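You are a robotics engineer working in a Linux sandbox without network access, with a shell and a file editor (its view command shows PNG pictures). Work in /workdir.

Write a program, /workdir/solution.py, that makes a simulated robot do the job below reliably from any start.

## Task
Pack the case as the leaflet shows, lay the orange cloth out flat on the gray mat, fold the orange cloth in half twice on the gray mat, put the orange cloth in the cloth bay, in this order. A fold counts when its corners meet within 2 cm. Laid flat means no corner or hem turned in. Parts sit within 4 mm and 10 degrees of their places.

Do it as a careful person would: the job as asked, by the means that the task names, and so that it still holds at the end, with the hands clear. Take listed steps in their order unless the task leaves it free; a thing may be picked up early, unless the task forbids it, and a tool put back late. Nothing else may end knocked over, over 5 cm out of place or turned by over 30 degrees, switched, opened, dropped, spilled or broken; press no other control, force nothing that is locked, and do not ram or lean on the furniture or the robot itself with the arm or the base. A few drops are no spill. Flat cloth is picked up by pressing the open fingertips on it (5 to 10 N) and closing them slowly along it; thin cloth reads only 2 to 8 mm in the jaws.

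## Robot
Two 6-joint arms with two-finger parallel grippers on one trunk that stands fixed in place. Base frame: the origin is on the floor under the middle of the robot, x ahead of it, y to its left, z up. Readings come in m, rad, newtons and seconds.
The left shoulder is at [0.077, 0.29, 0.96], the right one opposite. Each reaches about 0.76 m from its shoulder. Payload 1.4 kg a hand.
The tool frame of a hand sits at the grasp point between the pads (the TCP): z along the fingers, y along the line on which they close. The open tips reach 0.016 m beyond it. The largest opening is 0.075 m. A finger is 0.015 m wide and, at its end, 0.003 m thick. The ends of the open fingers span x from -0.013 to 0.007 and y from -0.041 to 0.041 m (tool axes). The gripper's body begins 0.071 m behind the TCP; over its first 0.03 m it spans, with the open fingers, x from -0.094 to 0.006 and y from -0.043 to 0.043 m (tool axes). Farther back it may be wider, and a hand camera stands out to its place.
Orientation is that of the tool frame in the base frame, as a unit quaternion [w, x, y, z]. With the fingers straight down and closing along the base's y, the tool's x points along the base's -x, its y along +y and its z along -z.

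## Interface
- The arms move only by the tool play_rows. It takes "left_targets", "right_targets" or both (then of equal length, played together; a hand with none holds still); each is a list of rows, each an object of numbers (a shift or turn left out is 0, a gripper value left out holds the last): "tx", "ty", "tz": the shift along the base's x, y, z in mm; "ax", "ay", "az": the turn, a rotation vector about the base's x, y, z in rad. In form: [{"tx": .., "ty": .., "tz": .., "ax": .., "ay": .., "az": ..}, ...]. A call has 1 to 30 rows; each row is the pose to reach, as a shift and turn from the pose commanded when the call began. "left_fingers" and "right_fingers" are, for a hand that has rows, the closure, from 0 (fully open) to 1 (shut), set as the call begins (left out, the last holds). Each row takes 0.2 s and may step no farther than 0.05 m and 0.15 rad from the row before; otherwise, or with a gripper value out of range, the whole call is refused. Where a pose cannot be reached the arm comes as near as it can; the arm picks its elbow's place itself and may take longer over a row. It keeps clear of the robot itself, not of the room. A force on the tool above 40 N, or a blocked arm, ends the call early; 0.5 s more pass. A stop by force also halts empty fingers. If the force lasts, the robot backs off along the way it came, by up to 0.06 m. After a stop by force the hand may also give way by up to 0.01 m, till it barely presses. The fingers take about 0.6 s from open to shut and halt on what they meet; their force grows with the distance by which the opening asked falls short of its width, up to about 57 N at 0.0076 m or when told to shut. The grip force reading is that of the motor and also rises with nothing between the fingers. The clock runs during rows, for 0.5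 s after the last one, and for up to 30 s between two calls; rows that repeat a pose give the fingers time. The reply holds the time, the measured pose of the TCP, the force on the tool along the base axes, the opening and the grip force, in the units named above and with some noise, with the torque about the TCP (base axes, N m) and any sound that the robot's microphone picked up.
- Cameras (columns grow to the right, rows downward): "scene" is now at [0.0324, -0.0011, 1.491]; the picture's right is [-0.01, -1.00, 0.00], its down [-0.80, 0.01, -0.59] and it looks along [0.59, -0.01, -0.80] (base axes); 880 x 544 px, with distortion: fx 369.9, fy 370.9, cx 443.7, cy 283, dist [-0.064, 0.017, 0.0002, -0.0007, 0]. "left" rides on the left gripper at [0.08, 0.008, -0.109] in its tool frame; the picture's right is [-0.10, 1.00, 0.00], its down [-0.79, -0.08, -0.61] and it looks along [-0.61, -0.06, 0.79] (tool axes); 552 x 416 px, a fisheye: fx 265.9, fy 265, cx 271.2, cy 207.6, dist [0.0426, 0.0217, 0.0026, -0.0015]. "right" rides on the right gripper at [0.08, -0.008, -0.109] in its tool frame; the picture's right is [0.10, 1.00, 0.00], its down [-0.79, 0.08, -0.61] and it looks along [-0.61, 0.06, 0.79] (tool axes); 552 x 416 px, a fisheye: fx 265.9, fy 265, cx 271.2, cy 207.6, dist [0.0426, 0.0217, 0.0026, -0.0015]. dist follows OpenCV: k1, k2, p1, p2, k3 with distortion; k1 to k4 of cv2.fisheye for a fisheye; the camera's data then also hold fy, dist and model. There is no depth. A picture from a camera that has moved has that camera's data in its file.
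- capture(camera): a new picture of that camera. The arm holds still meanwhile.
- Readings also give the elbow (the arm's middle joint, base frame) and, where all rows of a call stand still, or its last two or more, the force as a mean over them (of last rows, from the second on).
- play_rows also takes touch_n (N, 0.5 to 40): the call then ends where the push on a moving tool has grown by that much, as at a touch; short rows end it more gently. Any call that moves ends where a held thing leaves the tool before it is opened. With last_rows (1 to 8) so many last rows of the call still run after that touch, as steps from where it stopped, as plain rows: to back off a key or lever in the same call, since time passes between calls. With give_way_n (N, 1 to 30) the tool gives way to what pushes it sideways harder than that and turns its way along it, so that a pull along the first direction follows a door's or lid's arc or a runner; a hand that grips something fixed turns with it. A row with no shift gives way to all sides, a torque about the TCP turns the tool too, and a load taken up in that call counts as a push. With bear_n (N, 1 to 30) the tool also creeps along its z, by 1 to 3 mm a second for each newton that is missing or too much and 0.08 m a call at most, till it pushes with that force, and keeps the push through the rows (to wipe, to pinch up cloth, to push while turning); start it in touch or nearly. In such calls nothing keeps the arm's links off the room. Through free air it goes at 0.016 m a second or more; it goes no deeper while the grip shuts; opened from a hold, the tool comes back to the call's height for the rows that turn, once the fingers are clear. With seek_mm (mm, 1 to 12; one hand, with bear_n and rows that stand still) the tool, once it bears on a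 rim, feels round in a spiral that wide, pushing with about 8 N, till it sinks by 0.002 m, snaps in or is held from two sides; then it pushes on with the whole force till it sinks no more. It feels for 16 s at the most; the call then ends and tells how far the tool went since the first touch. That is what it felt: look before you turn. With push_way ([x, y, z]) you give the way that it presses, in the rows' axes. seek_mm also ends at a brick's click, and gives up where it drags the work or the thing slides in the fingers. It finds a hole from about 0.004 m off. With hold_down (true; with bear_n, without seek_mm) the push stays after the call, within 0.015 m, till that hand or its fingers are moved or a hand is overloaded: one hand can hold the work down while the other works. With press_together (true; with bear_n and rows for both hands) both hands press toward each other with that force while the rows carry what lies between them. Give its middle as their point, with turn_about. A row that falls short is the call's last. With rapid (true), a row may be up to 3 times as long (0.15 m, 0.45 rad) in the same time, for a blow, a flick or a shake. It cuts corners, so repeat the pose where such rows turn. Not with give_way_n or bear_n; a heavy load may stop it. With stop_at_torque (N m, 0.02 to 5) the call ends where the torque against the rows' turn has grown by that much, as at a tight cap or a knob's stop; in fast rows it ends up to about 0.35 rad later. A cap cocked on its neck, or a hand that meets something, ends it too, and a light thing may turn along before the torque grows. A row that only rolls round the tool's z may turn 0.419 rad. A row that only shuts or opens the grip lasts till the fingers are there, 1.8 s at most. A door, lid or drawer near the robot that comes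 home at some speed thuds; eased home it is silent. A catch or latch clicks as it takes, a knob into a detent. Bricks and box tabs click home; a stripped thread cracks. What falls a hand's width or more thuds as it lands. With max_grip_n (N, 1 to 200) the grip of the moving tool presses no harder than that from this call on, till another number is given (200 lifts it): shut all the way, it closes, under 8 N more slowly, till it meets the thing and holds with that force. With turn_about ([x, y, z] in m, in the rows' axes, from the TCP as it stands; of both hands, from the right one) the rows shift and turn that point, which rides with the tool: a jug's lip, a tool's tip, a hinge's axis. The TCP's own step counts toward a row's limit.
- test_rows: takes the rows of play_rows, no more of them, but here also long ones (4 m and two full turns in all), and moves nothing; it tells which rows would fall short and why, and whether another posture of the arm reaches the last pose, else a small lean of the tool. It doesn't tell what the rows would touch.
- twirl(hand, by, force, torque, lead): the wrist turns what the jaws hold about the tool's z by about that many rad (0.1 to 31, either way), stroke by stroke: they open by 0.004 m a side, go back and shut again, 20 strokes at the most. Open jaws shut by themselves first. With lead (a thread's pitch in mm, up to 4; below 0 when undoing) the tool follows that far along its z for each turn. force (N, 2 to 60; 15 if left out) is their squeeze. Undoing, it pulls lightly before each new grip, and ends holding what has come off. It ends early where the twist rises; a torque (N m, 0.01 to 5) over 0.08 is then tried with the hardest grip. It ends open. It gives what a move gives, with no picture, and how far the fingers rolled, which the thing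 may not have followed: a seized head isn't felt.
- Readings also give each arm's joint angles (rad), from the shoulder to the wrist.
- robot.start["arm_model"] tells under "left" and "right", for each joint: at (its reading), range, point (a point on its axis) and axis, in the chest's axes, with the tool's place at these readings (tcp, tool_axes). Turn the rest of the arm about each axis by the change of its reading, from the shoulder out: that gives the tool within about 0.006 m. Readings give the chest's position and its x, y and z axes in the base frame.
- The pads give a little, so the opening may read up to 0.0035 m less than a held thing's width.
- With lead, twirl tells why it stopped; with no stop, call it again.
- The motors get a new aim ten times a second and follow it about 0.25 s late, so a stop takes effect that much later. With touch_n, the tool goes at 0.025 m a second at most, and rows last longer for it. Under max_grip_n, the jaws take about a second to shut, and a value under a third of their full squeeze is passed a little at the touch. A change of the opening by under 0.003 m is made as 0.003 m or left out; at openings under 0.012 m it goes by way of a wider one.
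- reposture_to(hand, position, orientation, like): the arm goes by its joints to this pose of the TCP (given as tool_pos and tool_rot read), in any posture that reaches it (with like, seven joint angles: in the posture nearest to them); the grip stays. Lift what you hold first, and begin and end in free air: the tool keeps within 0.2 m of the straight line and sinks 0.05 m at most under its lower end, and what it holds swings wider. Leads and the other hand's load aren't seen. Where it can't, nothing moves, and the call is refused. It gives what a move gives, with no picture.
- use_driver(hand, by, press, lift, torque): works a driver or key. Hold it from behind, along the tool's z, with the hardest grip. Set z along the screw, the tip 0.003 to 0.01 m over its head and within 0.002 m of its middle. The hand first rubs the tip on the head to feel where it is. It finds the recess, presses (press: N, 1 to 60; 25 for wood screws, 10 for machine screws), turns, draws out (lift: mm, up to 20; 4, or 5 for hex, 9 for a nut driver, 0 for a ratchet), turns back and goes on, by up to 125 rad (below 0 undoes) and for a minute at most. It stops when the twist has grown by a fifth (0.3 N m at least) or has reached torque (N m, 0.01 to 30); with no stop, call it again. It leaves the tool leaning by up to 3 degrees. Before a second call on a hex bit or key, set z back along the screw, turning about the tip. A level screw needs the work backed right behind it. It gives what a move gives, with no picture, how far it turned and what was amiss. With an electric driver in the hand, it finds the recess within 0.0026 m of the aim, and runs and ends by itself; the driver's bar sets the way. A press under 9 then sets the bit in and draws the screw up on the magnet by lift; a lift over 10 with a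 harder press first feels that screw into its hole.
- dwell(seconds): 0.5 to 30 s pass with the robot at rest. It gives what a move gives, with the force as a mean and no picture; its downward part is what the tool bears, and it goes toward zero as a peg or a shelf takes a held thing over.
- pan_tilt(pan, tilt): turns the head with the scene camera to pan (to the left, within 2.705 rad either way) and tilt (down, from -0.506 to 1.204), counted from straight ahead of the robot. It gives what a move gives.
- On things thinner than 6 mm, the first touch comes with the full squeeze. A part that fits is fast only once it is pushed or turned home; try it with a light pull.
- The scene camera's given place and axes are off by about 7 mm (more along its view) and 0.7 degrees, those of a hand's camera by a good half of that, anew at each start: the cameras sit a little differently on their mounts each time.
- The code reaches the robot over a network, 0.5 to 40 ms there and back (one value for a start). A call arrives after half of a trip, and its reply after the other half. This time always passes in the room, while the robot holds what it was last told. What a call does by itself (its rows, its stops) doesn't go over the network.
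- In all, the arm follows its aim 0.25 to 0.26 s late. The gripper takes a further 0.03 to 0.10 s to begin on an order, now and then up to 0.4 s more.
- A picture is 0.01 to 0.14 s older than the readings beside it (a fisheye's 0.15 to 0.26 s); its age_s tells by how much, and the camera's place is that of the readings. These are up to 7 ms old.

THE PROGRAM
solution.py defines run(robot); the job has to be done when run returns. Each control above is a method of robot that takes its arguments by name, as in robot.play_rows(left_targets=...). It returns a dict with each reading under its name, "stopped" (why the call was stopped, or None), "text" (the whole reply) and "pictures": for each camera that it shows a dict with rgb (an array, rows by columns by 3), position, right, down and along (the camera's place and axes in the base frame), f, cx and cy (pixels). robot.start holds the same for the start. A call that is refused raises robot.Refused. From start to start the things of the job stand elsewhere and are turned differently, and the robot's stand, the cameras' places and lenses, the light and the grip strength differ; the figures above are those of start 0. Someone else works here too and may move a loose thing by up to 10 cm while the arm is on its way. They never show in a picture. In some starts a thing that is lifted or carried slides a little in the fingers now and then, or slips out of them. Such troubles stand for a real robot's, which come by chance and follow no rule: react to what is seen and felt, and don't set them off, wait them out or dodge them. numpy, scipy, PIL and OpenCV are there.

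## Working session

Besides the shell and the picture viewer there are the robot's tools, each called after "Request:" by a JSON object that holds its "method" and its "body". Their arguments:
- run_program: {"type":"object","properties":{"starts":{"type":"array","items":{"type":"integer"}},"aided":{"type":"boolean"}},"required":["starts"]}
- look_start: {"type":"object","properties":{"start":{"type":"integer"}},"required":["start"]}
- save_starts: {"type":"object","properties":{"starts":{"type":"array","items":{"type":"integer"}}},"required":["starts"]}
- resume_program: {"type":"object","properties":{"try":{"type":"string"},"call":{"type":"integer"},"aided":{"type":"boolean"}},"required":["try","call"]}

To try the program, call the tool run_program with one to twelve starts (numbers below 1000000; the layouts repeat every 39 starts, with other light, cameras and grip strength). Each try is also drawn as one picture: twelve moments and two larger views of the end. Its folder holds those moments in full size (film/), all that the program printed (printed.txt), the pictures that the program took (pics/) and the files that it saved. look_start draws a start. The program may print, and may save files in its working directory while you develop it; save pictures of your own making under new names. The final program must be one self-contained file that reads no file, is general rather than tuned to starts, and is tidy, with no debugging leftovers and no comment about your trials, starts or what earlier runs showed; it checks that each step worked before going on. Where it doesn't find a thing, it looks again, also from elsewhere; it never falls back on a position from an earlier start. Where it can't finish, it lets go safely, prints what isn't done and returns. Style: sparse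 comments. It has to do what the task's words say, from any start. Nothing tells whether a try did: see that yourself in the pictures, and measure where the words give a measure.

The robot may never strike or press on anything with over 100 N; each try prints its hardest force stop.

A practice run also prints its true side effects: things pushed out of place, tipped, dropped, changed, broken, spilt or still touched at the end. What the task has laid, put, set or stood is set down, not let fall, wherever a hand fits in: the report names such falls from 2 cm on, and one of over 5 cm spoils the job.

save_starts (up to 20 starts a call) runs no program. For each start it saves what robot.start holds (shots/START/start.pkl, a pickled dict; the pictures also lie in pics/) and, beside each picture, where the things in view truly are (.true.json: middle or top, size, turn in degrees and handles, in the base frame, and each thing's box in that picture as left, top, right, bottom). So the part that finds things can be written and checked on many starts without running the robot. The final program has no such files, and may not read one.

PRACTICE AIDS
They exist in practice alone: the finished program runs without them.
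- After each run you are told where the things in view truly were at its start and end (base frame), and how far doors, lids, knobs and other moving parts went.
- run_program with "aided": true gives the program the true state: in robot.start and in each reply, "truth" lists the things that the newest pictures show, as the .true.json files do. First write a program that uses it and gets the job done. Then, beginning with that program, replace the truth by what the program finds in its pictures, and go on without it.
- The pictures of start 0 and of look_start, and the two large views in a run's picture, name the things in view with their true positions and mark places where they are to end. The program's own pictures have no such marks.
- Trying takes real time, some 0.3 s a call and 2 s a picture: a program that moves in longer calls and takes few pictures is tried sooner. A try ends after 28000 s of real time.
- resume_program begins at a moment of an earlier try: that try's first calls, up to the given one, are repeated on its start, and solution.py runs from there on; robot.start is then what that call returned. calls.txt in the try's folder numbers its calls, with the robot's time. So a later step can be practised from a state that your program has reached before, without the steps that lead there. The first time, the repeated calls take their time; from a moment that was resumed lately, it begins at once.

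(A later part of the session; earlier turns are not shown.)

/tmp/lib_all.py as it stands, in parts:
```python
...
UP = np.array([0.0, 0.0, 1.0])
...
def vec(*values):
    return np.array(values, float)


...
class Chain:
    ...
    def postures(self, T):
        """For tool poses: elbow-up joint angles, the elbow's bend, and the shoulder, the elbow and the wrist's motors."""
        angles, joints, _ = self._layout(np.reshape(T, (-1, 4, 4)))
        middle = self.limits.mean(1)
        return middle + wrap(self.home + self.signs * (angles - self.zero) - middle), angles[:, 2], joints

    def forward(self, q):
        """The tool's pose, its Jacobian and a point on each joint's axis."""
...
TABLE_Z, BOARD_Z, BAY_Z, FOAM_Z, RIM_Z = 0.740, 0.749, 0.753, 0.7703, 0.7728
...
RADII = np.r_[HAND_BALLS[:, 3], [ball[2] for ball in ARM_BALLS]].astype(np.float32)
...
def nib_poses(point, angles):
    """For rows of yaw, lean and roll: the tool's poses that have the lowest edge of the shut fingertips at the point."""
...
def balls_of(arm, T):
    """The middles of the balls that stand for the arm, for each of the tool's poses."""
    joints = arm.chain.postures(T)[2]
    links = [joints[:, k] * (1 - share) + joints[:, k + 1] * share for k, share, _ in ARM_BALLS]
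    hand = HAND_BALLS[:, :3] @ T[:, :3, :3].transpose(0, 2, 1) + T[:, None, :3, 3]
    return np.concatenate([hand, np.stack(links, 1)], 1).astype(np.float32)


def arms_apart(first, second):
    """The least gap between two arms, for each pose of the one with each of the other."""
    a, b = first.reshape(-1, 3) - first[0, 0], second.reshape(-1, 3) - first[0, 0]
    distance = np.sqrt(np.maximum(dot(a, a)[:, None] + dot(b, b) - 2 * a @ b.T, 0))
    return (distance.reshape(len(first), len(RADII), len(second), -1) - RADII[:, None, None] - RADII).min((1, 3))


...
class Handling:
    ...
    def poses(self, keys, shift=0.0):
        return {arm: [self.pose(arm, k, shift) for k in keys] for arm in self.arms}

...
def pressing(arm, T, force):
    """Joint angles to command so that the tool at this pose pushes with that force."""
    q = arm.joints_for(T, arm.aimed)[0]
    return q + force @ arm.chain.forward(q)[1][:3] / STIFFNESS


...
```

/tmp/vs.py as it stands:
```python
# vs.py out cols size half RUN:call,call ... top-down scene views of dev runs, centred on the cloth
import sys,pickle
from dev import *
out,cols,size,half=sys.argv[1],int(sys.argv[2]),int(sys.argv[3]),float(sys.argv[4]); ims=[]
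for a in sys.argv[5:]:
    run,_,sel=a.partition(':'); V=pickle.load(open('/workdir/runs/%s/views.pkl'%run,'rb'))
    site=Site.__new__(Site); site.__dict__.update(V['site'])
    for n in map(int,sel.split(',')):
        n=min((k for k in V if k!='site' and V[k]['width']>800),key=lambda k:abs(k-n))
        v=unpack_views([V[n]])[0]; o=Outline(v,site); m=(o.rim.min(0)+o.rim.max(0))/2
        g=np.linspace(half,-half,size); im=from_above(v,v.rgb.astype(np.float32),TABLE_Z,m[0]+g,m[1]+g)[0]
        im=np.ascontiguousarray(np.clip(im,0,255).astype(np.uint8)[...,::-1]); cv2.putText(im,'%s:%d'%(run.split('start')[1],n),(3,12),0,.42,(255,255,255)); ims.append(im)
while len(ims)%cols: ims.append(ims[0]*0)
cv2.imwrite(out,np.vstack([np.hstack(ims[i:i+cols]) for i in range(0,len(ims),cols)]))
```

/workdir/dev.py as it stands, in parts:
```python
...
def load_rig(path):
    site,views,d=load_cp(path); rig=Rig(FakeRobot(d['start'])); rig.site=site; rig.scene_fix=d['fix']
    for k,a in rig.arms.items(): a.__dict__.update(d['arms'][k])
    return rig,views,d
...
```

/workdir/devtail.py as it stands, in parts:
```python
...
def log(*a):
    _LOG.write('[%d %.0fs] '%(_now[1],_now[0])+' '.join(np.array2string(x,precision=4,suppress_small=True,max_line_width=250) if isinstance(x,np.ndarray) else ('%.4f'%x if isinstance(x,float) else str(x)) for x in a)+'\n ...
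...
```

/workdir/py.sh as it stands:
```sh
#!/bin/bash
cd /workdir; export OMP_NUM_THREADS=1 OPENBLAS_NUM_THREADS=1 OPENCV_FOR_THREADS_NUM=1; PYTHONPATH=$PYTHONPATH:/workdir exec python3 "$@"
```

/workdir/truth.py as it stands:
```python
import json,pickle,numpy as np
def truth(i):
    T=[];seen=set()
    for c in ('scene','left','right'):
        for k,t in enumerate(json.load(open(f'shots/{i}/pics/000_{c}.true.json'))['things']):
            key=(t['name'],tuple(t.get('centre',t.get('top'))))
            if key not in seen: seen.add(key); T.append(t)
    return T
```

View /workdir/v/a.png

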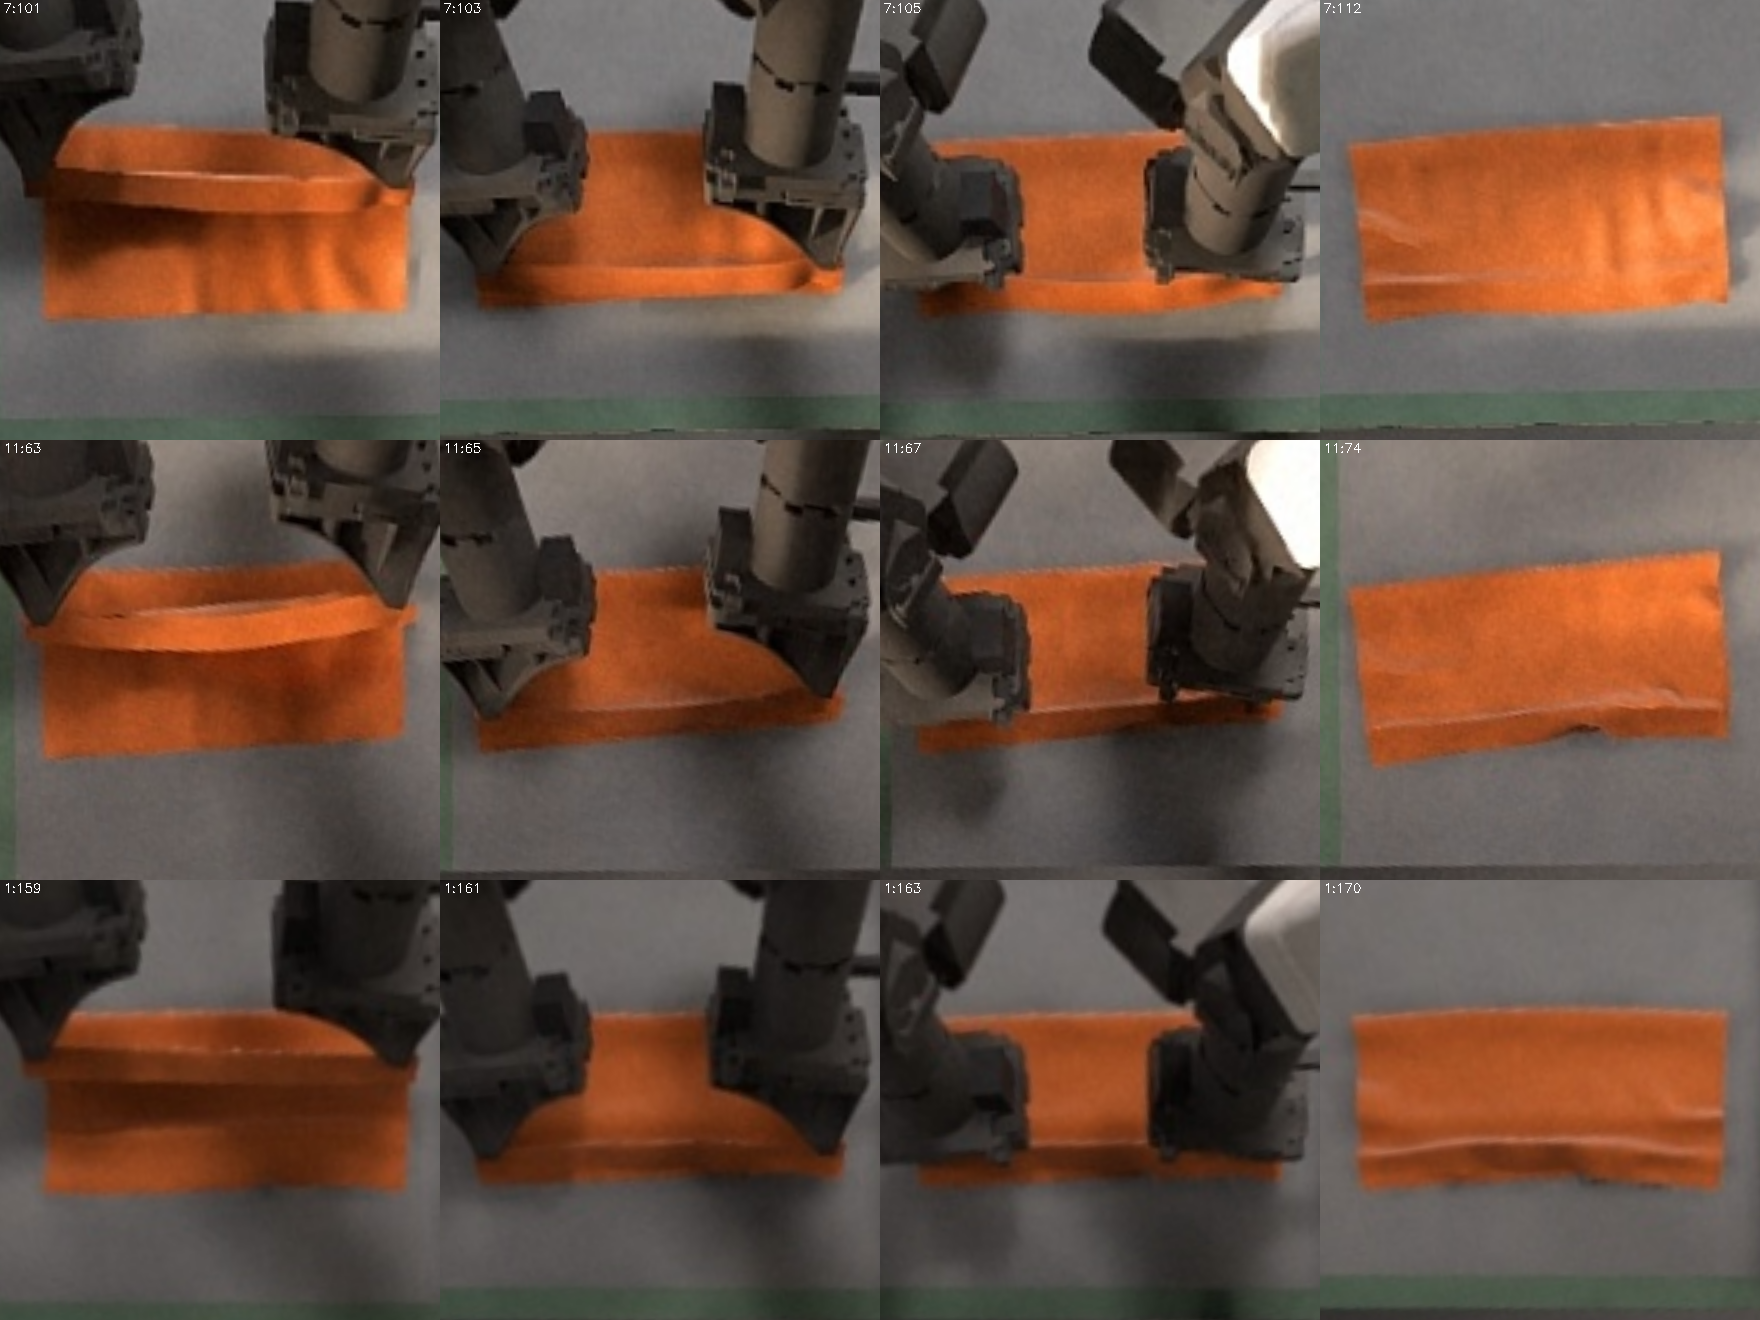

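```bash
cd /workdir && cat > /tmp/f1b.py <<'E'
import sys,re,glob,ast,numpy as np
rows=[]
for run in sys.argv[1:]:
  for d in sorted(glob.glob('runs/%s_*'%run)):
    order=None;ym=None
    for l in open(d+'/log.txt'):
        m=re.match(r'\[(\d+) \d+s\] (.*?) ?TRUE open (\S+) top \S+ corners (.*)',l)
        if m:
            c=np.array(ast.literal_eval(m[4])); note=m[2].strip(); last=c
            if order is not None and note=='trailed':
                r=c[order]; ym=(r[0,1]+r[3,1]-r[1,1]-r[2,1])/2; sk=r[0,0]-r[3,0]; up=r[1]-r[2]
            if order is not None and note=='' and ym is not None:
                r=c[order]; rows.append((ym,sk,up[0],up[2],r[1,0]-r[0,0],r[2,0]-r[3,0],d[5:],yaws)); order=None
        elif 'checkpoint flat' in l:
            k=np.argsort(last[:,0]); near=k[:2][np.argsort(last[k[:2],1])]; far=k[2:][np.argsort(last[k[2:],1])]; order=[far[1],near[1],near[0],far[0]]; ym=None; yaws=None
        elif order is not None and '] press' in l and yaws is None:
            p=ast.literal_eval(l.split('press ')[1].split(' cost')[0]); yaws=[(x[3][0],x[3][1]) for x in p]
for r in sorted(rows): print('y %5.1f sk %3d upx %3d upz %3d  mL %3d mR %3d'%r[:6],' d %3d'%(r[4]-r[5]),*r[6:])
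E
python3 /tmp/f1b.py 051 052 053 054; echo; python3 /tmp/f1b.py 056
```

```text
y -21.0 sk -16 upx   6 upz   9  mL   5 mR  -1  d   6 052_start8 [(1.57, 0.0), (1.57, 0.15)]
y -16.5 sk  -8 upx   9 upz  -1  mL  -1 mR  -7  d   6 052_start11 [(-1.57, 0.15), (1.57, 0.15)]
y -14.0 sk -14 upx   5 upz  -1  mL   2 mR   5  d  -3 053_start1 [(-1.57, 0.15), (1.57, 0.15)]
y  -9.5 sk   0 upx   3 upz   1  mL  -3 mR   5  d  -8 054_start62 [(1.57, 0.0), (1.57, 0.15)]
y  -8.5 sk   4 upx  -5 upz  -4  mL   2 mR   8  d  -6 051_start32 [(1.57, -0.15), (1.57, 0.15)]
y  -8.0 sk   2 upx  -2 upz   2  mL   1 mR   6  d  -5 053_start32 [(1.57, -0.15), (1.57, 0.15)]
y  -7.5 sk   1 upx   5 upz   4  mL   9 mR  14  d  -5 051_start35 [(1.57, -0.15), (1.57, 0.15)]
y  -4.5 sk -12 upx  -6 upz   2  mL  -4 mR   2  d  -6 051_start0 [(1.57, 0.0), (1.57, 0.15)]
y  -4.0 sk  -4 upx   1 upz  -4  mL  26 mR   7  d  19 053_start11 [(-1.57, 0.15), (1.57, 0.15)]
y  -2.0 sk   6 upx  -1 upz   5  mL   2 mR  -1  d   3 053_start0 [(1.57, 0.0), (1.57, 0.15)]
y  -1.5 sk   5 upx  -4 upz   5  mL   3 mR   9  d  -6 054_start59 [(-1.57, 0.15), (1.57, 0.15)]
y  -1.0 sk   2 upx  -2 upz   4  mL   1 mR   4  d  -3 053_start25 [(-1.57, 0.15), (1.57, 0.15)]
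y  -0.5 sk   8 upx   1 upz   0  mL  -2 mR   2  d  -4 053_start35 [(1.57, -0.15), (1.57, 0.15)]
y   0.0 sk  -2 upx   1 upz   3  mL  13 mR  16  d  -3 053_start8 [(1.57, 0.0), (1.57, 0.15)]
y   0.0 sk  -2 upx   6 upz   2  mL   3 mR  27  d -24 054_start58 [(1.57, 0.0), (1.57, 0.15)]
y   0.0 sk   8 upx   5 upz   6  mL   2 mR   3  d  -1 053_start4 [(-1.57, 0.15), (1.57, 0.15)]
y   1.0 sk   7 upx   1 upz   1  mL   1 mR   2  d  -1 054_start57 [(-1.57, 0.15), (1.57, 0.15)]
y   2.0 sk  13 upx   0 upz  -2  mL   7 mR   1  d   6 054_start57 [(-1.57, 0.15), (1.57, 0.15)]
y   3.0 sk -13 upx  -4 upz  -8  mL  14 mR   9  d   5 052_start2 [(1.57, 0.0), (1.57, 0.15)]
y   3.5 sk  -7 upx  -3 upz  -3  mL  10 mR   0  d  10 052_start25 [(-1.57, 0.15), (1.57, 0.15)]
y   3.5 sk  -6 upx  -1 upz  -5  mL   5 mR   1  d   4 053_start33 [(-1.57, 0.15), (1.57, 0.15)]
y   4.0 sk  -9 upx  -6 upz   1  mL   9 mR   8  d   1 054_start55 [(-1.57, 0.15), (1.57, 0.15)]
y   4.5 sk  -7 upx  -1 upz  -2  mL   4 mR   4  d   0 054_start53 [(-1.57, 0.15), (1.57, 0.15)]
y   4.5 sk  -6 upx   1 upz  -2  mL   8 mR   1  d   7 053_start19 [(1.57, 0.0), (1.57, 0.15)]
y   5.0 sk -11 upx  -1 upz   5  mL   8 mR   4  d   4 052_start3 [(-1.57, 0.15), (1.57, 0.15)]
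y   5.0 sk  -1 upx  -8 upz   0  mL   9 mR   6  d   3 054_start61 [(-1.57, 0.15), (1.57, 0.15)]
y   5.0 sk  -1 upx  -6 upz -12  mL   4 mR   3  d   1 052_start6 [(-1.57, 0.15), (1.57, 0.15)]
y   5.5 sk  -6 upx   0 upz   2  mL   6 mR   1  d   5 052_start25 [(-1.57, 0.15), (1.57, 0.15)]
y   6.5 sk  -7 upx  -6 upz  -8  mL   5 mR   4  d   1 052_start12 [(-1.57, 0.15), (1.57, 0.15)]
y   6.5 sk  -3 upx   0 upz  -4  mL   8 mR   1  d   7 051_start1 [(-1.57, 0.15), (1.57, 0.15)]
y   6.5 sk  -3 upx   4 upz  -2  mL   7 mR   3  d   4 053_start0 [(1.57, 0.0), (1.57, 0.15)]
y   7.0 sk  -6 upx   2 upz  -3  mL  10 mR   1  d   9 054_start54 [(1.57, 0.0), (1.57, 0.15)]
y   7.0 sk   0 upx  -2 upz  -2  mL  10 mR  -3  d  13 052_start13 [(-1.57, 0.15), (1.57, 0.15)]
y   7.0 sk  14 upx -13 upz  14  mL  -3 mR   0  d  -3 051_start4 [(-1.57, 0.15), (1.57, 0.15)]
y   7.5 sk  -2 upx  -2 upz  -9  mL  10 mR   5  d   5 051_start7 [(-1.57, 0.15), (1.57, 0.15)]
y   7.5 sk  -1 upx   0 upz  -1  mL   8 mR   0  d   8 052_start9 [(-1.57, 0.15), (1.57, 0.15)]
y   8.0 sk  -4 upx   1 upz   1  mL   8 mR   7  d   1 053_start1 [(-1.57, 0.15), (1.57, 0.15)]
y   8.5 sk  -5 upx  -7 upz   7  mL   8 mR  20  d -12 052_start10 [(-1.57, 0.15), (1.57, 0.15)]
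y   8.5 sk   0 upx  -1 upz  -4  mL   9 mR   2  d   7 054_start52 [(-1.57, 0.15), (1.57, 0.15)]
y   9.0 sk  -6 upx   1 upz  -1  mL  11 mR   9  d   2 054_start56 [(-1.57, 0.15), (1.57, 0.15)]
y   9.5 sk  19 upx   3 upz  -3  mL  10 mR   6  d   4 054_start60 [(-1.57, 0.15), (1.57, 0.15)]
y  13.5 sk  -2 upx   0 upz   3  mL   6 mR  -1  d   7 052_start15 [(1.57, 0.0), (1.57, 0.15)]
y  17.0 sk   7 upx   0 upz  -2  mL  15 mR   2  d  13 051_start33 [(-1.57, 0.15), (1.57, 0.15)]
y  17.5 sk   4 upx  -6 upz  -2  mL  10 mR   1  d   9 053_start25 [(-1.57, 0.15), (1.57, 0.15)]
y  21.0 sk  14 upx  -1 upz  -1  mL  14 mR  18  d  -4 053_start7 [(-1.57, 0.15), (1.57, 0.15)]
y  29.0 sk  20 upx -10 upz  -6  mL  16 mR   2  d  14 051_start14 [(-1.57, 0.15), (1.57, 0.15)]

y  -5.5 sk   2 upx   1 upz  -7  mL -19 mR  -8  d -11 056_start32 [(1.57, -0.15), (1.57, 0.15)]
y  -5.0 sk  -5 upx  -6 upz   2  mL  -1 mR -12  d  11 056_start8 [(1.57, 0.0), (1.57, 0.15)]
y  -5.0 sk   2 upx   3 upz   3  mL  -6 mR  -9  d   3 056_start4 [(-1.57, 0.15), (1.57, 0.15)]
y  -4.0 sk  -4 upx  -9 upz -13  mL  -4 mR   0  d  -4 056_start14 [(-1.57, 0.15), (1.57, 0.15)]
y  -1.0 sk  -2 upx  -5 upz   1  mL   0 mR  -4  d   4 056_start1 [(-1.57, 0.15), (1.57, 0.15)]
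y  -1.0 sk   0 upx  -1 upz  -4  mL  -4 mR -12  d   8 056_start25 [(-1.57, 0.15), (1.57, 0.15)]
y   2.5 sk -11 upx   2 upz  -1  mL   3 mR -19  d  22 056_start11 [(-1.57, 0.15), (1.57, 0.15)]
y   3.5 sk  -8 upx  -1 upz  -8  mL   5 mR -10  d  15 056_start0 [(1.57, 0.0), (1.57, 0.15)]
y   4.0 sk  -5 upx   1 upz  -1  mL   4 mR -19  d  23 056_start19 [(-1.57, 0.15), (1.57, 0.15)]
y   5.5 sk  -1 upx  -2 upz   1  mL   5 mR -12  d  17 056_start7 [(-1.57, 0.15), (1.57, 0.15)]
```

```bash
cd /workdir && sed -n '/checkpoint f2/,$p' runs/056_start25/log.txt | grep -v "passing\|change\|MEET" | cut -c1-190; for f in runs/05[2346]_start*/log.txt; do awk -v f=$f '/checkpoint f2/{s=1} s&&/  shut right/{printf "%s %s@%d ", (n++?"":f), $(NF-1)*1000, $NF; s=0} END{if(n)print ""}' $f; done
```

```text
[182 331s] checkpoint f2 call 182
[182 331s] press [('right', [-61, -12], [0.05, 0.15, -0.16], [0.0, 0.0, 0.0]), ('left', [-120, 79], [0.6, -0.15, 0.45], [0.6, -0.15, 0.45])] cost 0.0724
[188 341s]   SHORT left hand out of reach, approached as far as the arm can: row 2 (row 2: the arm would meet the robot's body; short by 0.008 m and 0.035 rad)
[188 341s]   pressed right miss [0.5 0.2 2. ] F [0.1 0.  5.5]
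[188 341s]   pressed left miss [ 0.2 -3.9  2.6] F [-1.7  2.   9.9]
[194 352s]   shut right 0.0016 58.4000
[195 352s] shut TRUE open 0.2200 top 0.7690 corners [[-137, 103, 1], [-131, 101, 7], [-144, 112, 6], [-145, 105, 3]]
[201 361s] SETBACK the cloth was not pinched
[203 362s]  TRUE open 0.2500 top 0.7660 corners [[-137, 105, 1], [-131, 101, 9], [-144, 114, 6], [-146, 107, 3]]
[203 362s] area 0.257 x(-141,-12 a115 f1.9) x(-1,-9 a97 f0.5) x(-11,116 a91 f0.3) 2(-144,115 a87 f0.5) [139 126 133 127]
[203 362s] checkpoint f2 call 203
[203 362s] press [('right', [-57, -1], [0.05, 0.3, -0.15], [0.0, 0.0, 0.0]), ('left', [-119, 89], [0.6, -0.3, 0.6], [0.6, -0.3, 0.6])] cost 0.1677
[209 372s]   SHORT left hand out of reach, approached as far as the arm can: row 3 (row 3: the arm would meet the robot's body; short by 0.005 m and 0.017 rad)
[209 372s]   pressed right miss [-1.6  1.7  1.6] F [ 2.8  2.9 12.4]
[209 372s]   pressed left miss [-0.8 -2.7  2.3] F [-0.7  0.9  9.8]
[215 383s]   shut right 0.0016 58.9000
[216 383s] shut TRUE open 0.2300 top 0.7680 corners [[-140, 114, 1], [-132, 109, 7], [-146, 123, 6], [-148, 116, 3]]
[222 393s] SETBACK the cloth was not pinched
[224 394s]  TRUE open 0.2600 top 0.7670 corners [[-140, 114, 1], [-131, 107, 10], [-145, 122, 6], [-149, 115, 3]]
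[224 394s] area 0.262 x(-136,-3 a120 f2.1) x(-111,-15 a139 f3.1) x(3,5 a95 f0.4) x(-13,132 a94 f0.4) 2(-148,122 a89 f0.8) [139 127 134 126]
[224 394s] checkpoint f2 call 224
[224 394s] press [('right', [-52, 11], [0.11, 0.3, -0.1], [0.0, 0.0, 0.0]), ('left', [-121, 98], [0.6, -0.3, 0.6], [0.6, -0.3, 0.6])] cost 0.1677
[230 404s]   SHORT left hand out of reach, approached as far as the arm can: row 3 (row 3: the arm would meet the robot's body; short by 0.004 m and 0.017 rad)
[230 404s]   pressed right miss [-2.  -0.8  0.8] F [0.9 1.9 9.7]
[230 404s]   pressed left miss [-1.2 -2.3  2.1] F [-1.2 -0.3  8.8]
[236 415s]   shut right 0.0016 59.5000
[237 415s] shut TRUE open 0.2300 top 0.7680 corners [[-145, 123, 1], [-136, 117, 6], [-151, 131, 6], [-154, 124, 3]]
[243 424s] SETBACK the cloth was not pinched
[245 425s]  TRUE open 0.2600 top 0.7670 corners [[-144, 122, 1], [-134, 112, 9], [-148, 129, 7], [-153, 122, 3]]
[245 425s] area 0.265 x(-132,3 a119 f2.0) x(7,22 a94 f0.3) x(-18,148 a93 f0.4) 2(-152,129 a88 f1.0) [140 129 135 127]
[245 425s] checkpoint f2 call 245
[245 425s] press [('right', [-49, 23], [0.18, 0.3, -0.07], [0.0, 0.0, 0.0]), ('left', [-124, 107], [0.6, -0.3, 0.6], [0.6, -0.3, 0.6])] cost 0.2572
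[251 435s]   SHORT left hand out of reach, approached as far as the arm can: row 3 (row 3: the arm would meet the robot's body; short by 0.007 m and 0.035 rad)
[251 435s]   pressed right miss [-0.9 -1.4 -0.7] F [-4.8 -4.1 10.3]
[251 435s]   pressed left miss [-0.7 -1.8  2.5] F [-0.4  0.   7.7]
[257 446s]   shut right 0.0020 59.3000
[258 446s] shut TRUE open 0.2300 top 0.7700 corners [[-151, 129, 1], [-141, 115, 6], [-157, 135, 7], [-160, 129, 3]]
[260 451s]   carried right 0.0020 58.8000 miss [-3.  -1.4 -6.1] F [ 1.3  0.7 -1.3]
[261 454s]   carried right 0.0020 59.2000 miss [2.6 0.1 6.5] F [-4.   1.3  0.6]
[262 454s] arrived TRUE open 0.2300 top 0.8120 corners [[-1, -259, 14], [9, -294, 22], [-4, -271, 21], [-10, -262, 17]]
[270 471s] bay TRUE open 0.2600 top 0.7770 corners [[1, -256, 14], [5, -287, 25], [-4, -264, 19], [-9, -259, 16]]
[270 471s] in bay 0.2697 [-0.0738 -0.0723] [0.0712 0.0736] [0.1329 0.1387 0.1396 0.1325]
[270 471s] DONE
[270 471s] wall 1088.2542
runs/052_start11/log.txt 2.2@57 
runs/052_start12/log.txt 7.6@39 
runs/052_start13/log.txt 2.1@55 
runs/052_start15/log.txt 7.1@30 
runs/052_start25/log.txt 7.4@40 
runs/052_start3/log.txt 2.9@19 
runs/052_start6/log.txt 2.3@20 
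runs/052_start9/log.txt 2.7@12 
runs/053_start1/log.txt 2.2@56  2.2@56 
runs/053_start11/log.txt 2.2@58 
runs/053_start19/log.txt 8.1@22 
runs/053_start32/log.txt 2.7@15 
runs/053_start35/log.txt 2.4@50 
runs/053_start4/log.txt 2@56 
runs/053_start7/log.txt 2.1@57 
runs/053_start8/log.txt 2@53 
runs/054_start52/log.txt 7.8@24 
runs/054_start53/log.txt 7.4@40 
runs/054_start54/log.txt 2.1@51 
runs/054_start55/log.txt 2.1@55 
runs/054_start56/log.txt 3.2@6 
runs/054_start57/log.txt 2.3@11 
runs/054_start58/log.txt 8.3@25 
runs/054_start59/log.txt 1.5@52 
runs/054_start60/log.txt 7.2@30 
runs/054_start61/log.txt 8.2@28 
runs/054_start62/log.txt 1.7@50 
runs/056_start1/log.txt 2.9@11 
runs/056_start11/log.txt 2.2@57 
runs/056_start19/log.txt 7@26 
runs/056_start25/log.txt 1.6@58  1.6@58  1.6@59  2@59 
runs/056_start32/log.txt 3.1@13 
runs/056_start7/log.txt 7.5@23 
```

```bash
cd /workdir && ./py.sh /tmp/vs.py v/a.png 4 440 0.11 056_start25:171,182,209,240 056_start14:177,188 056_start4:133,144 056_start11:121,132 056_start0:139,150
```

```text
(no output)
```

View /workdir/v/a.png

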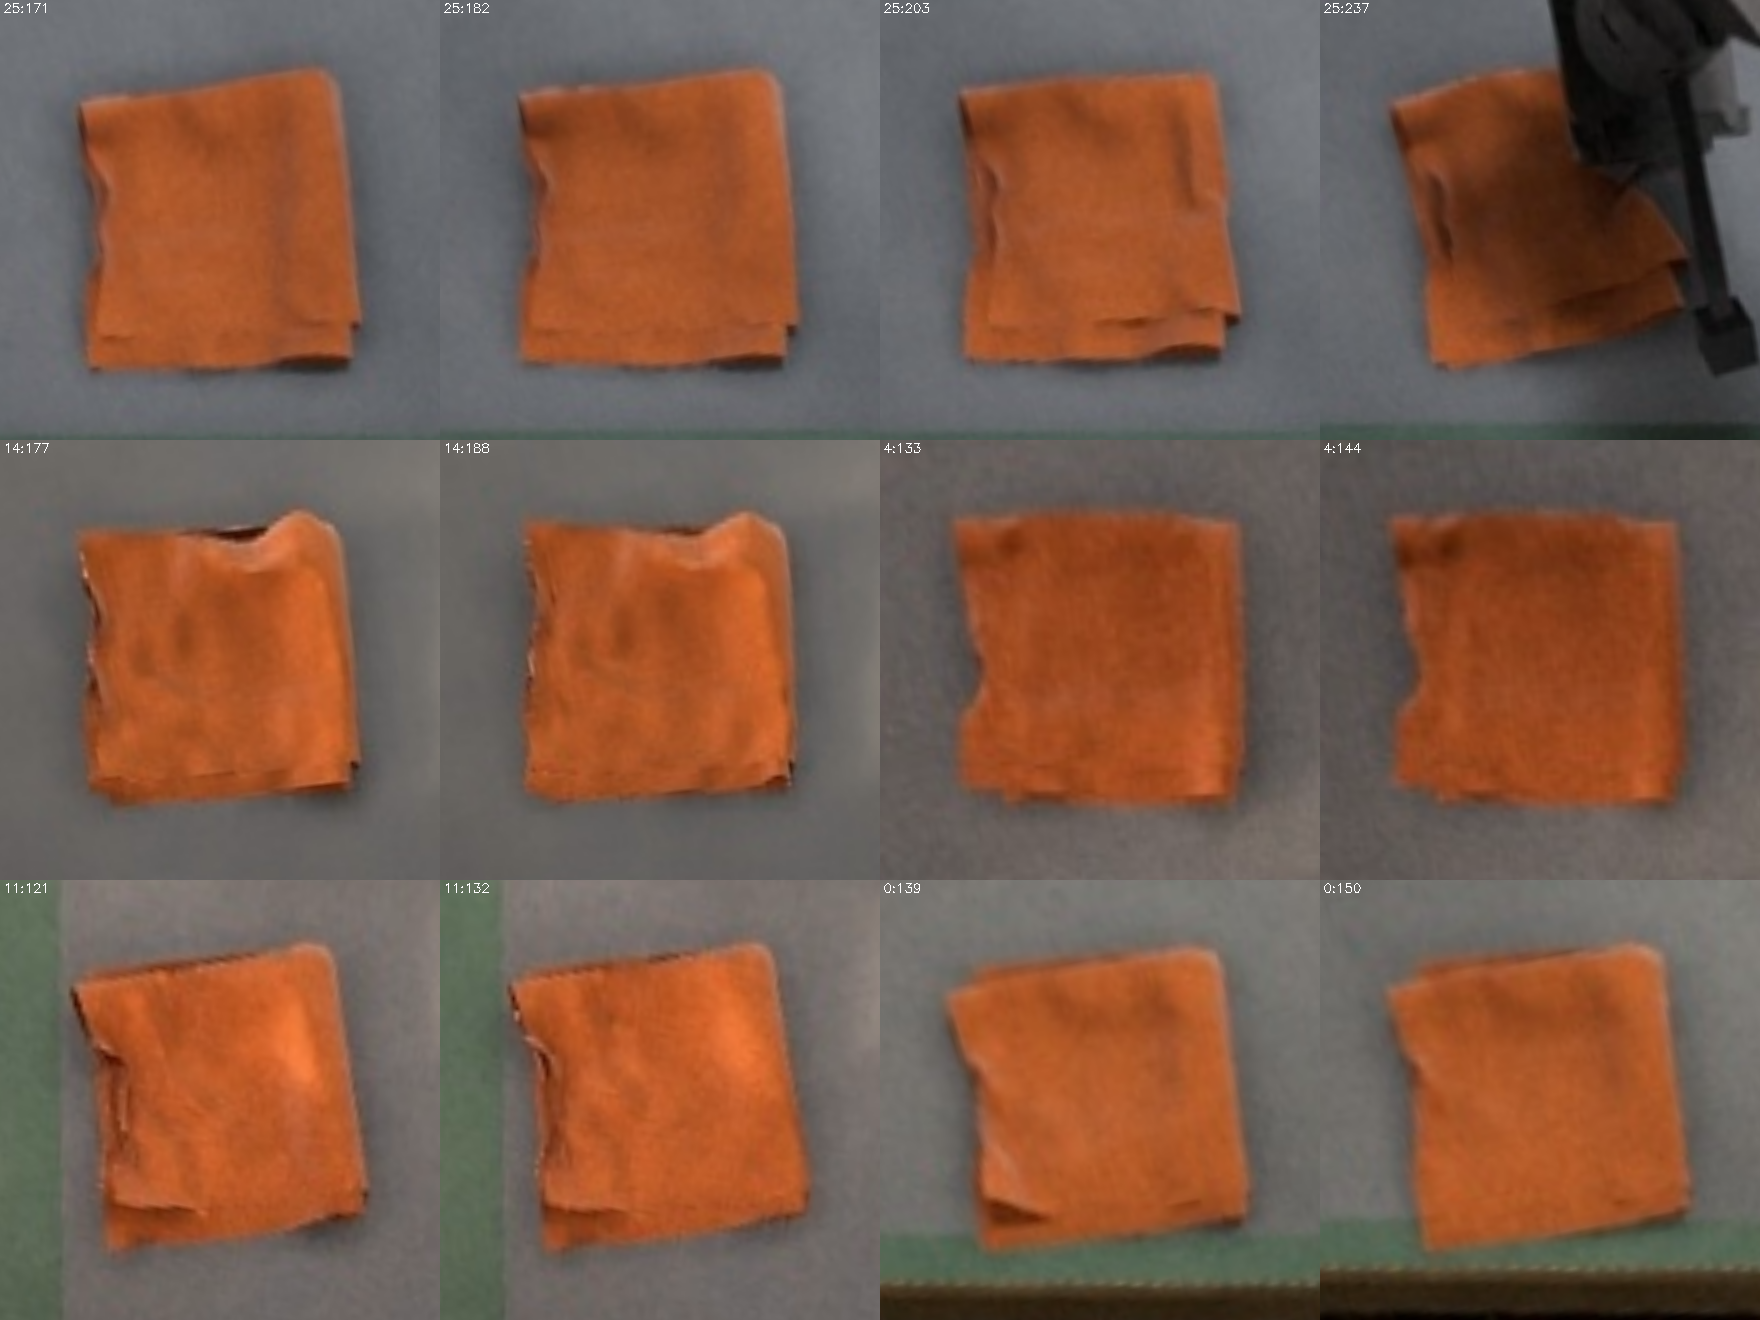

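```bash
cd /workdir && for s in 0 1 4 7 8 11 14 19 25 32; do echo "== $s"; grep -A9 "\] iron" runs/056_start$s/log.txt | grep "press \[\|SHORT\|slid" | cut -c1-200; done; echo; grep -c SHORT runs/05[34]_start*/log.txt | tr '\n' ' ' | sed 's#runs/##g;s#/log.txt##g'; grep -h SHORT runs/05[34]_start*/log.txt | sed 's/.*SHORT//' | cut -c1-12,60-130 | sed 's/[0-9.]\+//g' | sort | uniq -c
```

```text
== 0
[139 256s] press [('left', [-160, 37], [0.11, -0.15, 0.5], [0.11, -0.15, 0.5]), ('right', [-153, -23], [-0.6, -0.15, -0.45], [-0.6, -0.15, -0.45])] cost 0.0278
[146 271s]   slid left [-5. 49.  3.] [-6. 58.  0.] [ 0.6 -1.   2.8]
[146 271s]   slid right [-2.  4.  0.] [0. 0. 0.] [-2.2 -2.3 10.6]
== 1
[198 351s] press [('left', [-103, 60], [0.02, -0.15, 0.5], [0.02, -0.15, 0.5]), ('right', [-102, 4], [-0.6, -0.3, -0.6], [-0.6, -0.3, -0.6])] cost 0.0278
[205 363s]   SHORT right hand out of reach, approached as far as the arm can: row 1 (row 1: the arm would meet the robot's body; short by 0.025 m and 0.07 rad)
[205 363s]   slid left [-2.  6.  2.] [-1. 58.  0.] [-1.9 -2.3  5.6]
[205 363s]   slid right [1. 3. 2.] [0. 0. 0.] [-0.8  0.   6.3]
== 4
[133 230s] press [('left', [-74, 92], [-0.08, 0.0, 0.5], [-0.08, 0.0, 0.5]), ('right', [-79, 28], [-0.6, -0.15, -0.6], [-0.6, -0.15, -0.6])] cost 0.0000
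[140 242s]   SHORT right hand out of reach, approached as far as the arm can: row 1 (row 1: the arm would meet the robot's body; short by 0.011 m and 0.035 rad)
[140 242s]   slid left [-1.  5.  1.] [ 5. 58.  0.] [ 0.2 -1.9  2.2]
[140 242s]   slid right [-2.  1. -1.] [0. 0. 0.] [ 0.  -1.5  9.7]
== 7
[138 254s] press [('left', [-107, 117], [0.01, 0.0, 0.5], [0.01, 0.0, 0.5]), ('right', [-106, 56], [-0.6, -0.15, -0.45], [-0.6, -0.15, -0.45])] cost 0.0000
[144 265s]   SHORT right hand out of reach, approached as far as the arm can: row 2 (row 2: the arm would meet the robot's body; short by 0.008 m and 0.017 rad)
[145 266s]   SHORT right hand out of reach, approached as far as the arm can: row 1 (row 1: the arm would meet the robot's body; short by 0.049 m and 0.14 rad)
[145 266s]   slid left [-1.  5.  0.] [-1. 58.  0.] [-2.1 -3.6  5.7]
[145 266s]   slid right [-0.  4.  3.] [0. 0. 0.] [-1.8 -4.2  4.3]
== 8
[189 347s] press [('left', [-54, 29], [-0.05, 0.0, 0.5], [-0.05, 0.0, 0.5]), ('right', [-56, -8], [-0.6, -0.3, -0.6], [-0.6, -0.3, -0.6])] cost 0.0000
[196 362s]   slid left [ 1. 52.  2.] [ 3. 58.  0.] [-0.9 -1.   5.3]
[196 362s]   slid right [1. 3. 0.] [0. 0. 0.] [ 0.  -1.3 10.9]
== 11
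[121 212s] press [('left', [-58, 121], [0.13, -0.15, 0.5], [0.13, -0.15, 0.5]), ('right', [-51, 64], [-0.6, -0.3, -0.6], [-0.6, -0.3, -0.6])] cost 0.0278
[128 225s]   SHORT right hand out of reach, approached as far as the arm can: row 1 (row 1: the arm would meet the robot's body; short by 0.014 m and 0.035 rad)
[128 225s]   slid left [-1.  5.  1.] [-8. 58.  0.] [ 1.4 -2.3  2. ]
[128 225s]   slid right [-1.  3.  2.] [0. 0. 0.] [0.8 0.9 7.7]
== 14
[177 318s] press [('left', [-94, 59], [0.01, 0.0, 0.5], [0.01, 0.0, 0.5]), ('right', [-93, 6], [-0.6, -0.3, -0.6], [-0.6, -0.3, -0.6])] cost 0.0000
[184 332s]   slid left [ 1. 54.  2.] [-1. 58.  0.] [-0.9  0.6  2.6]
[184 332s]   slid right [1. 3. 0.] [0. 0. 0.] [0.1 0.1 9.3]
== 19
[189 342s] press [('left', [-147, 42], [0.04, 0.0, 0.5], [0.04, 0.0, 0.5]), ('right', [-144, -22], [-0.6, -0.15, -0.45], [-0.6, -0.15, -0.45])] cost 0.0000
[196 354s]   SHORT right hand out of reach, approached as far as the arm can: row 1 (row 1: the arm would meet the robot's body; short by 0.02 m and 0.052 rad)
[196 354s]   slid left [-2.  6.  0.] [-3. 58.  0.] [ 1.2 -4.1  5. ]
[196 354s]   slid right [1. 3. 2.] [0. 0. 0.] [-0.4 -1.9  7.7]
== 25
[171 310s] press [('left', [-124, 41], [0.02, -0.15, 0.5], [0.02, -0.15, 0.5]), ('right', [-123, -13], [-0.6, -0.3, -0.6], [-0.6, -0.3, -0.6])] cost 0.0278
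[177 321s]   SHORT right hand out of reach, approached as far as the arm can: row 1 (row 1: the arm would meet the robot's body; short by 0.006 m and 0.0 rad)
[178 322s]   SHORT right hand out of reach, approached as far as the arm can: row 1 (row 1: the arm would meet the robot's body; short by 0.049 m and 0.14 rad)
[178 322s]   slid left [-1.  6.  2.] [-1. 58.  0.] [-0.4 -2.7  6.1]
[178 322s]   slid right [1. 3. 5.] [0. 0. 0.] [ 0.6 -1.3  1.5]
== 32
[161 298s] press [('left', [-45, 94], [0.09, 0.0, 0.5], [0.09, 0.0, 0.5]), ('right', [-40, 39], [-0.6, -0.15, -0.6], [-0.6, -0.15, -0.6])] cost 0.0000
[168 312s]   slid left [-5. 49.  2.] [-5. 58.  0.] [-3.  -1.3  1.8]
[168 312s]   slid right [2. 3. 3.] [0. 0. 0.] [-1.1 -0.1 10.4]

053_start0:0 053_start1:0 053_start11:8 053_start19:2 053_start25:1 053_start32:2 053_start33:0 053_start35:0 053_start4:2 053_start5:0 053_start7:1 053_start8:0 054_start52:0 054_start53:0 054_start54:0 054_start55:0 054_start56:0 054_start57:0 054_start58:2 054_start59:0 054_start60:0 054_start61:0 054_start62:0 054_start63:0       1  left hand orow  (row : the arm would meet the other arm; short by  m and 
      2  left hand orow  (row : the arm would meet the robot's body; short by  m and
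      5  right hand  row  (row : the arm would meet the other arm; short by  m and 
      7  right hand  row  (row : the arm would meet the robot's body; short by  m an
      3  right hand  row  (row : the arm would meet the robot's body; short by  m and
```

```bash
cd /workdir && cat > /tmp/body.py <<'E'
from dev import *
import ast,re
np.set_printoptions(precision=3,suppress=True,linewidth=200)
for s,bad in ((0,0),(8,0),(14,0),(32,0),(1,1),(4,1),(7,1),(11,1),(19,1),(25,1)):
    rig=load_rig('/workdir/runs/056_start%d/cp_f1.pkl'%s)
    L=open('/workdir/runs/056_start%d/log.txt'%s).read().split('\n'); i=[k for k,l in enumerate(L) if '] iron' in l][0]
    p=ast.literal_eval(L[i+1].split('press ')[1].split(' cost')[0]); mat=rig.site.poses['mat'][:3,3]+TABLE_Z*UP
    out=[]
    for name,xy,ang,_ in p:
        arm=getattr(rig,name); T=nib_poses(mat+vec(*xy,0)/1000,ang)[0]
        q=pressing(arm,T,-(8 if name=='right' else 2.5)*UP); C=arm.chain.forward(q)[0]
        b=balls_of(arm,C[None])[0]; out.append(b)
        if name=='right':
            low=b[:,2]-RADII<0.875
            j=arm.chain.postures(C[None])[2][0]
            print(s,'BAD' if bad else 'ok ','front gap %.3f'%((b[:,0]-RADII)[low].min()),'cam',b[13],'joints',j.ravel(),'q',q, end=' ')
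    print('apart %.3f'%arms_apart(out[0][None],out[1][None])[0,0])
E
./py.sh /tmp/body.py
```

```text
Traceback (most recent call last):
  File "/tmp/body.py", line 7, in <module>
    p=ast.literal_eval(L[i+1].split('press ')[1].split(' cost')[0]); mat=rig.site.poses['mat'][:3,3]+TABLE_Z*UP
                                                                         ^^^^^^^^
AttributeError: 'tuple' object has no attribute 'site'
```

```bash
cd /workdir && sed -i "s#cp_f1.pkl'%s)#cp_f1.pkl'%s)[0]#" /tmp/body.py && ./py.sh /tmp/body.py; grep -n "def play" -A48 src/c_arm.py
```

```text
0 ok  front gap 0.185 cam [0.201 0.101 0.847] joints [ 0.072 -0.284  0.96   0.188 -0.136  1.145  0.282 -0.016  0.944  0.32   0.033  0.886] q [0.907 0.795 1.939 0.085 1.427 1.643] apart 0.068
8 ok  front gap 0.186 cam [0.202 0.134 0.841] joints [ 0.071 -0.284  0.96   0.194 -0.112  1.118  0.278  0.005  0.911  0.319  0.061  0.864] q [ 0.95   0.927  1.848 -0.111  1.317  1.74 ] apart 0.062
14 ok  front gap 0.200 cam [0.216 0.053 0.85 ] joints [ 0.074 -0.286  0.96   0.209 -0.152  1.143  0.288 -0.072  0.917  0.336 -0.024  0.868] q [ 0.785  0.804  2.117 -0.223  1.221  1.607] apart 0.069
32 ok  front gap 0.186 cam [0.202 0.052 0.829] joints [ 0.074 -0.285  0.96   0.196 -0.153  1.152  0.272 -0.071  0.926  0.317 -0.022  0.875] q [ 0.823  0.755  2.17  -0.203  1.431  1.568] apart 0.076
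1 BAD front gap 0.175 cam [0.191 0.059 0.846] joints [ 0.073 -0.285  0.96   0.193 -0.148  1.151  0.26  -0.072  0.919  0.307 -0.018  0.875] q [ 0.852  0.764  2.206 -0.348  1.317  1.644] apart 0.064
4 BAD front gap 0.176 cam [0.192 0.087 0.835] joints [ 0.072 -0.284  0.96   0.186 -0.139  1.149  0.264 -0.04   0.93   0.308  0.017  0.886] q [ 0.906  0.775  2.085 -0.246  1.467  1.575] apart 0.075
7 BAD front gap 0.165 cam [0.181 0.074 0.841] joints [ 0.072 -0.284  0.96   0.183 -0.143  1.154  0.27  -0.031  0.946  0.309  0.018  0.89 ] q [0.906 0.746 2.038 0.005 1.449 1.494] apart 0.074
11 BAD front gap 0.174 cam [0.19  0.015 0.853] joints [ 0.075 -0.286  0.96   0.199 -0.168  1.161  0.259 -0.111  0.923  0.311 -0.062  0.878] q [ 0.76   0.707  2.338 -0.42   1.233  1.551] apart 0.064
19 BAD front gap 0.173 cam [0.189 0.103 0.84 ] joints [ 0.072 -0.284  0.96   0.184 -0.131  1.144  0.275 -0.007  0.945  0.313  0.045  0.89 ] q [0.938 0.799 1.922 0.051 1.469 1.548] apart 0.065
25 BAD front gap 0.151 cam [0.167 0.029 0.85 ] joints [ 0.073 -0.285  0.96   0.189 -0.155  1.158  0.246 -0.092  0.921  0.294 -0.038  0.877] q [ 0.841  0.722  2.319 -0.435  1.242  1.544] apart 0.058
209:    def play(self, paths, opening=None, free=True, **options):
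210-        """Plays paths of joint angles, {arm: [q, ...]}; returns why it stopped, or None."""
211-        count = max(len(path) for path in paths.values())
212-        for first in range(0, count, 30):
213-            call, plans = dict(options), {}
214-            for arm, path in paths.items():
215-                path = (list(path) + [path[-1]] * count)[first:min(first + 30, count)]
216-                plans[arm] = (arm.command, path[-1], *self._commands(arm, path, 3 if options.get("rapid") else 1))
217-                call[arm.name + "_targets"] = self._rows(arm, plans[arm][2])
218-                width = opening.get(arm) if isinstance(opening, dict) else opening
219-                if width is not None:
220-                    call[arm.name + "_fingers"] = float(np.clip(1 - width / OPEN, 0, 1))
221-            reply = self._take(self.robot.play_rows(**call))
222-            short = re.search(r"(left|right) hand out of reach.*?row (\d+)(?:.*?short by ([\d.]+) m)?", reply["text"])
223-            for arm, (began, goal, poses, way) in plans.items():
224-                if reply["stopped"]:
225-                    arm.rest_at(arm.read)
226-                elif short:
227-                    before, aim = [began, *poses][min(int(short[2]), len(poses)) - 1:][:2]
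228-                    lack = float(short[3] or 0) / (norm(gap(aim, before)[:3]) + 1e-6) * (short[1] == arm.name)
229-                    arm.rest_at(nudged(aim, min(lack, 1) * gap(aim, before)))
230-                else:
231-                    arm.command, arm.aimed, arm.way = poses[-1], goal, way
232-                    if free:
233-                        self._trim(arm, goal)
234-            if reply["stopped"] or short:
235-                return reply["stopped"] or "the arm fell short"
236-        return None
237-
238-    @staticmethod
239-    def _trim(arm, goal):
240-        """Puts a part of the last miss down to a commanded pose that is not where it was thought to be."""
241-        miss = gap(arm.chain.forward(goal)[0], arm.read)
242-        arm.command = nudged(arm.command, miss * (0.8 if norm(miss[:3]) > 0.006 else 0.25))
243-
244-    @staticmethod
245-    def counts(marks, step):
246-        """Rows needed between the poses, each a step (or 3.5 times that in rad) long."""
247-        ways = [gap(a, b) for a, b in zip(marks, marks[1:])]
248-        return [int(np.ceil(max(norm(way[:3]) / step, norm(way[3:]) / min(3.5 * step + 0.02, 0.12), 1e-6)))
249-                for way in ways]
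250-
251-    def line(self, arm, poses, step=0.03, start=None, counts=None):
252-        """Joint angles along straight lines through the poses."""
253-        path, q = [], arm.aimed if start is None else start
254-        marks = [arm.true_at(q)] + list(poses)
255-        for now, T, count in zip(marks, poses, self.counts(marks, step) if counts is None else counts):
256-            for k in range(count):
257-                q, margin = arm.joints_for(nudged(now, gap(now, T) * (k + 1) / count), q)
```

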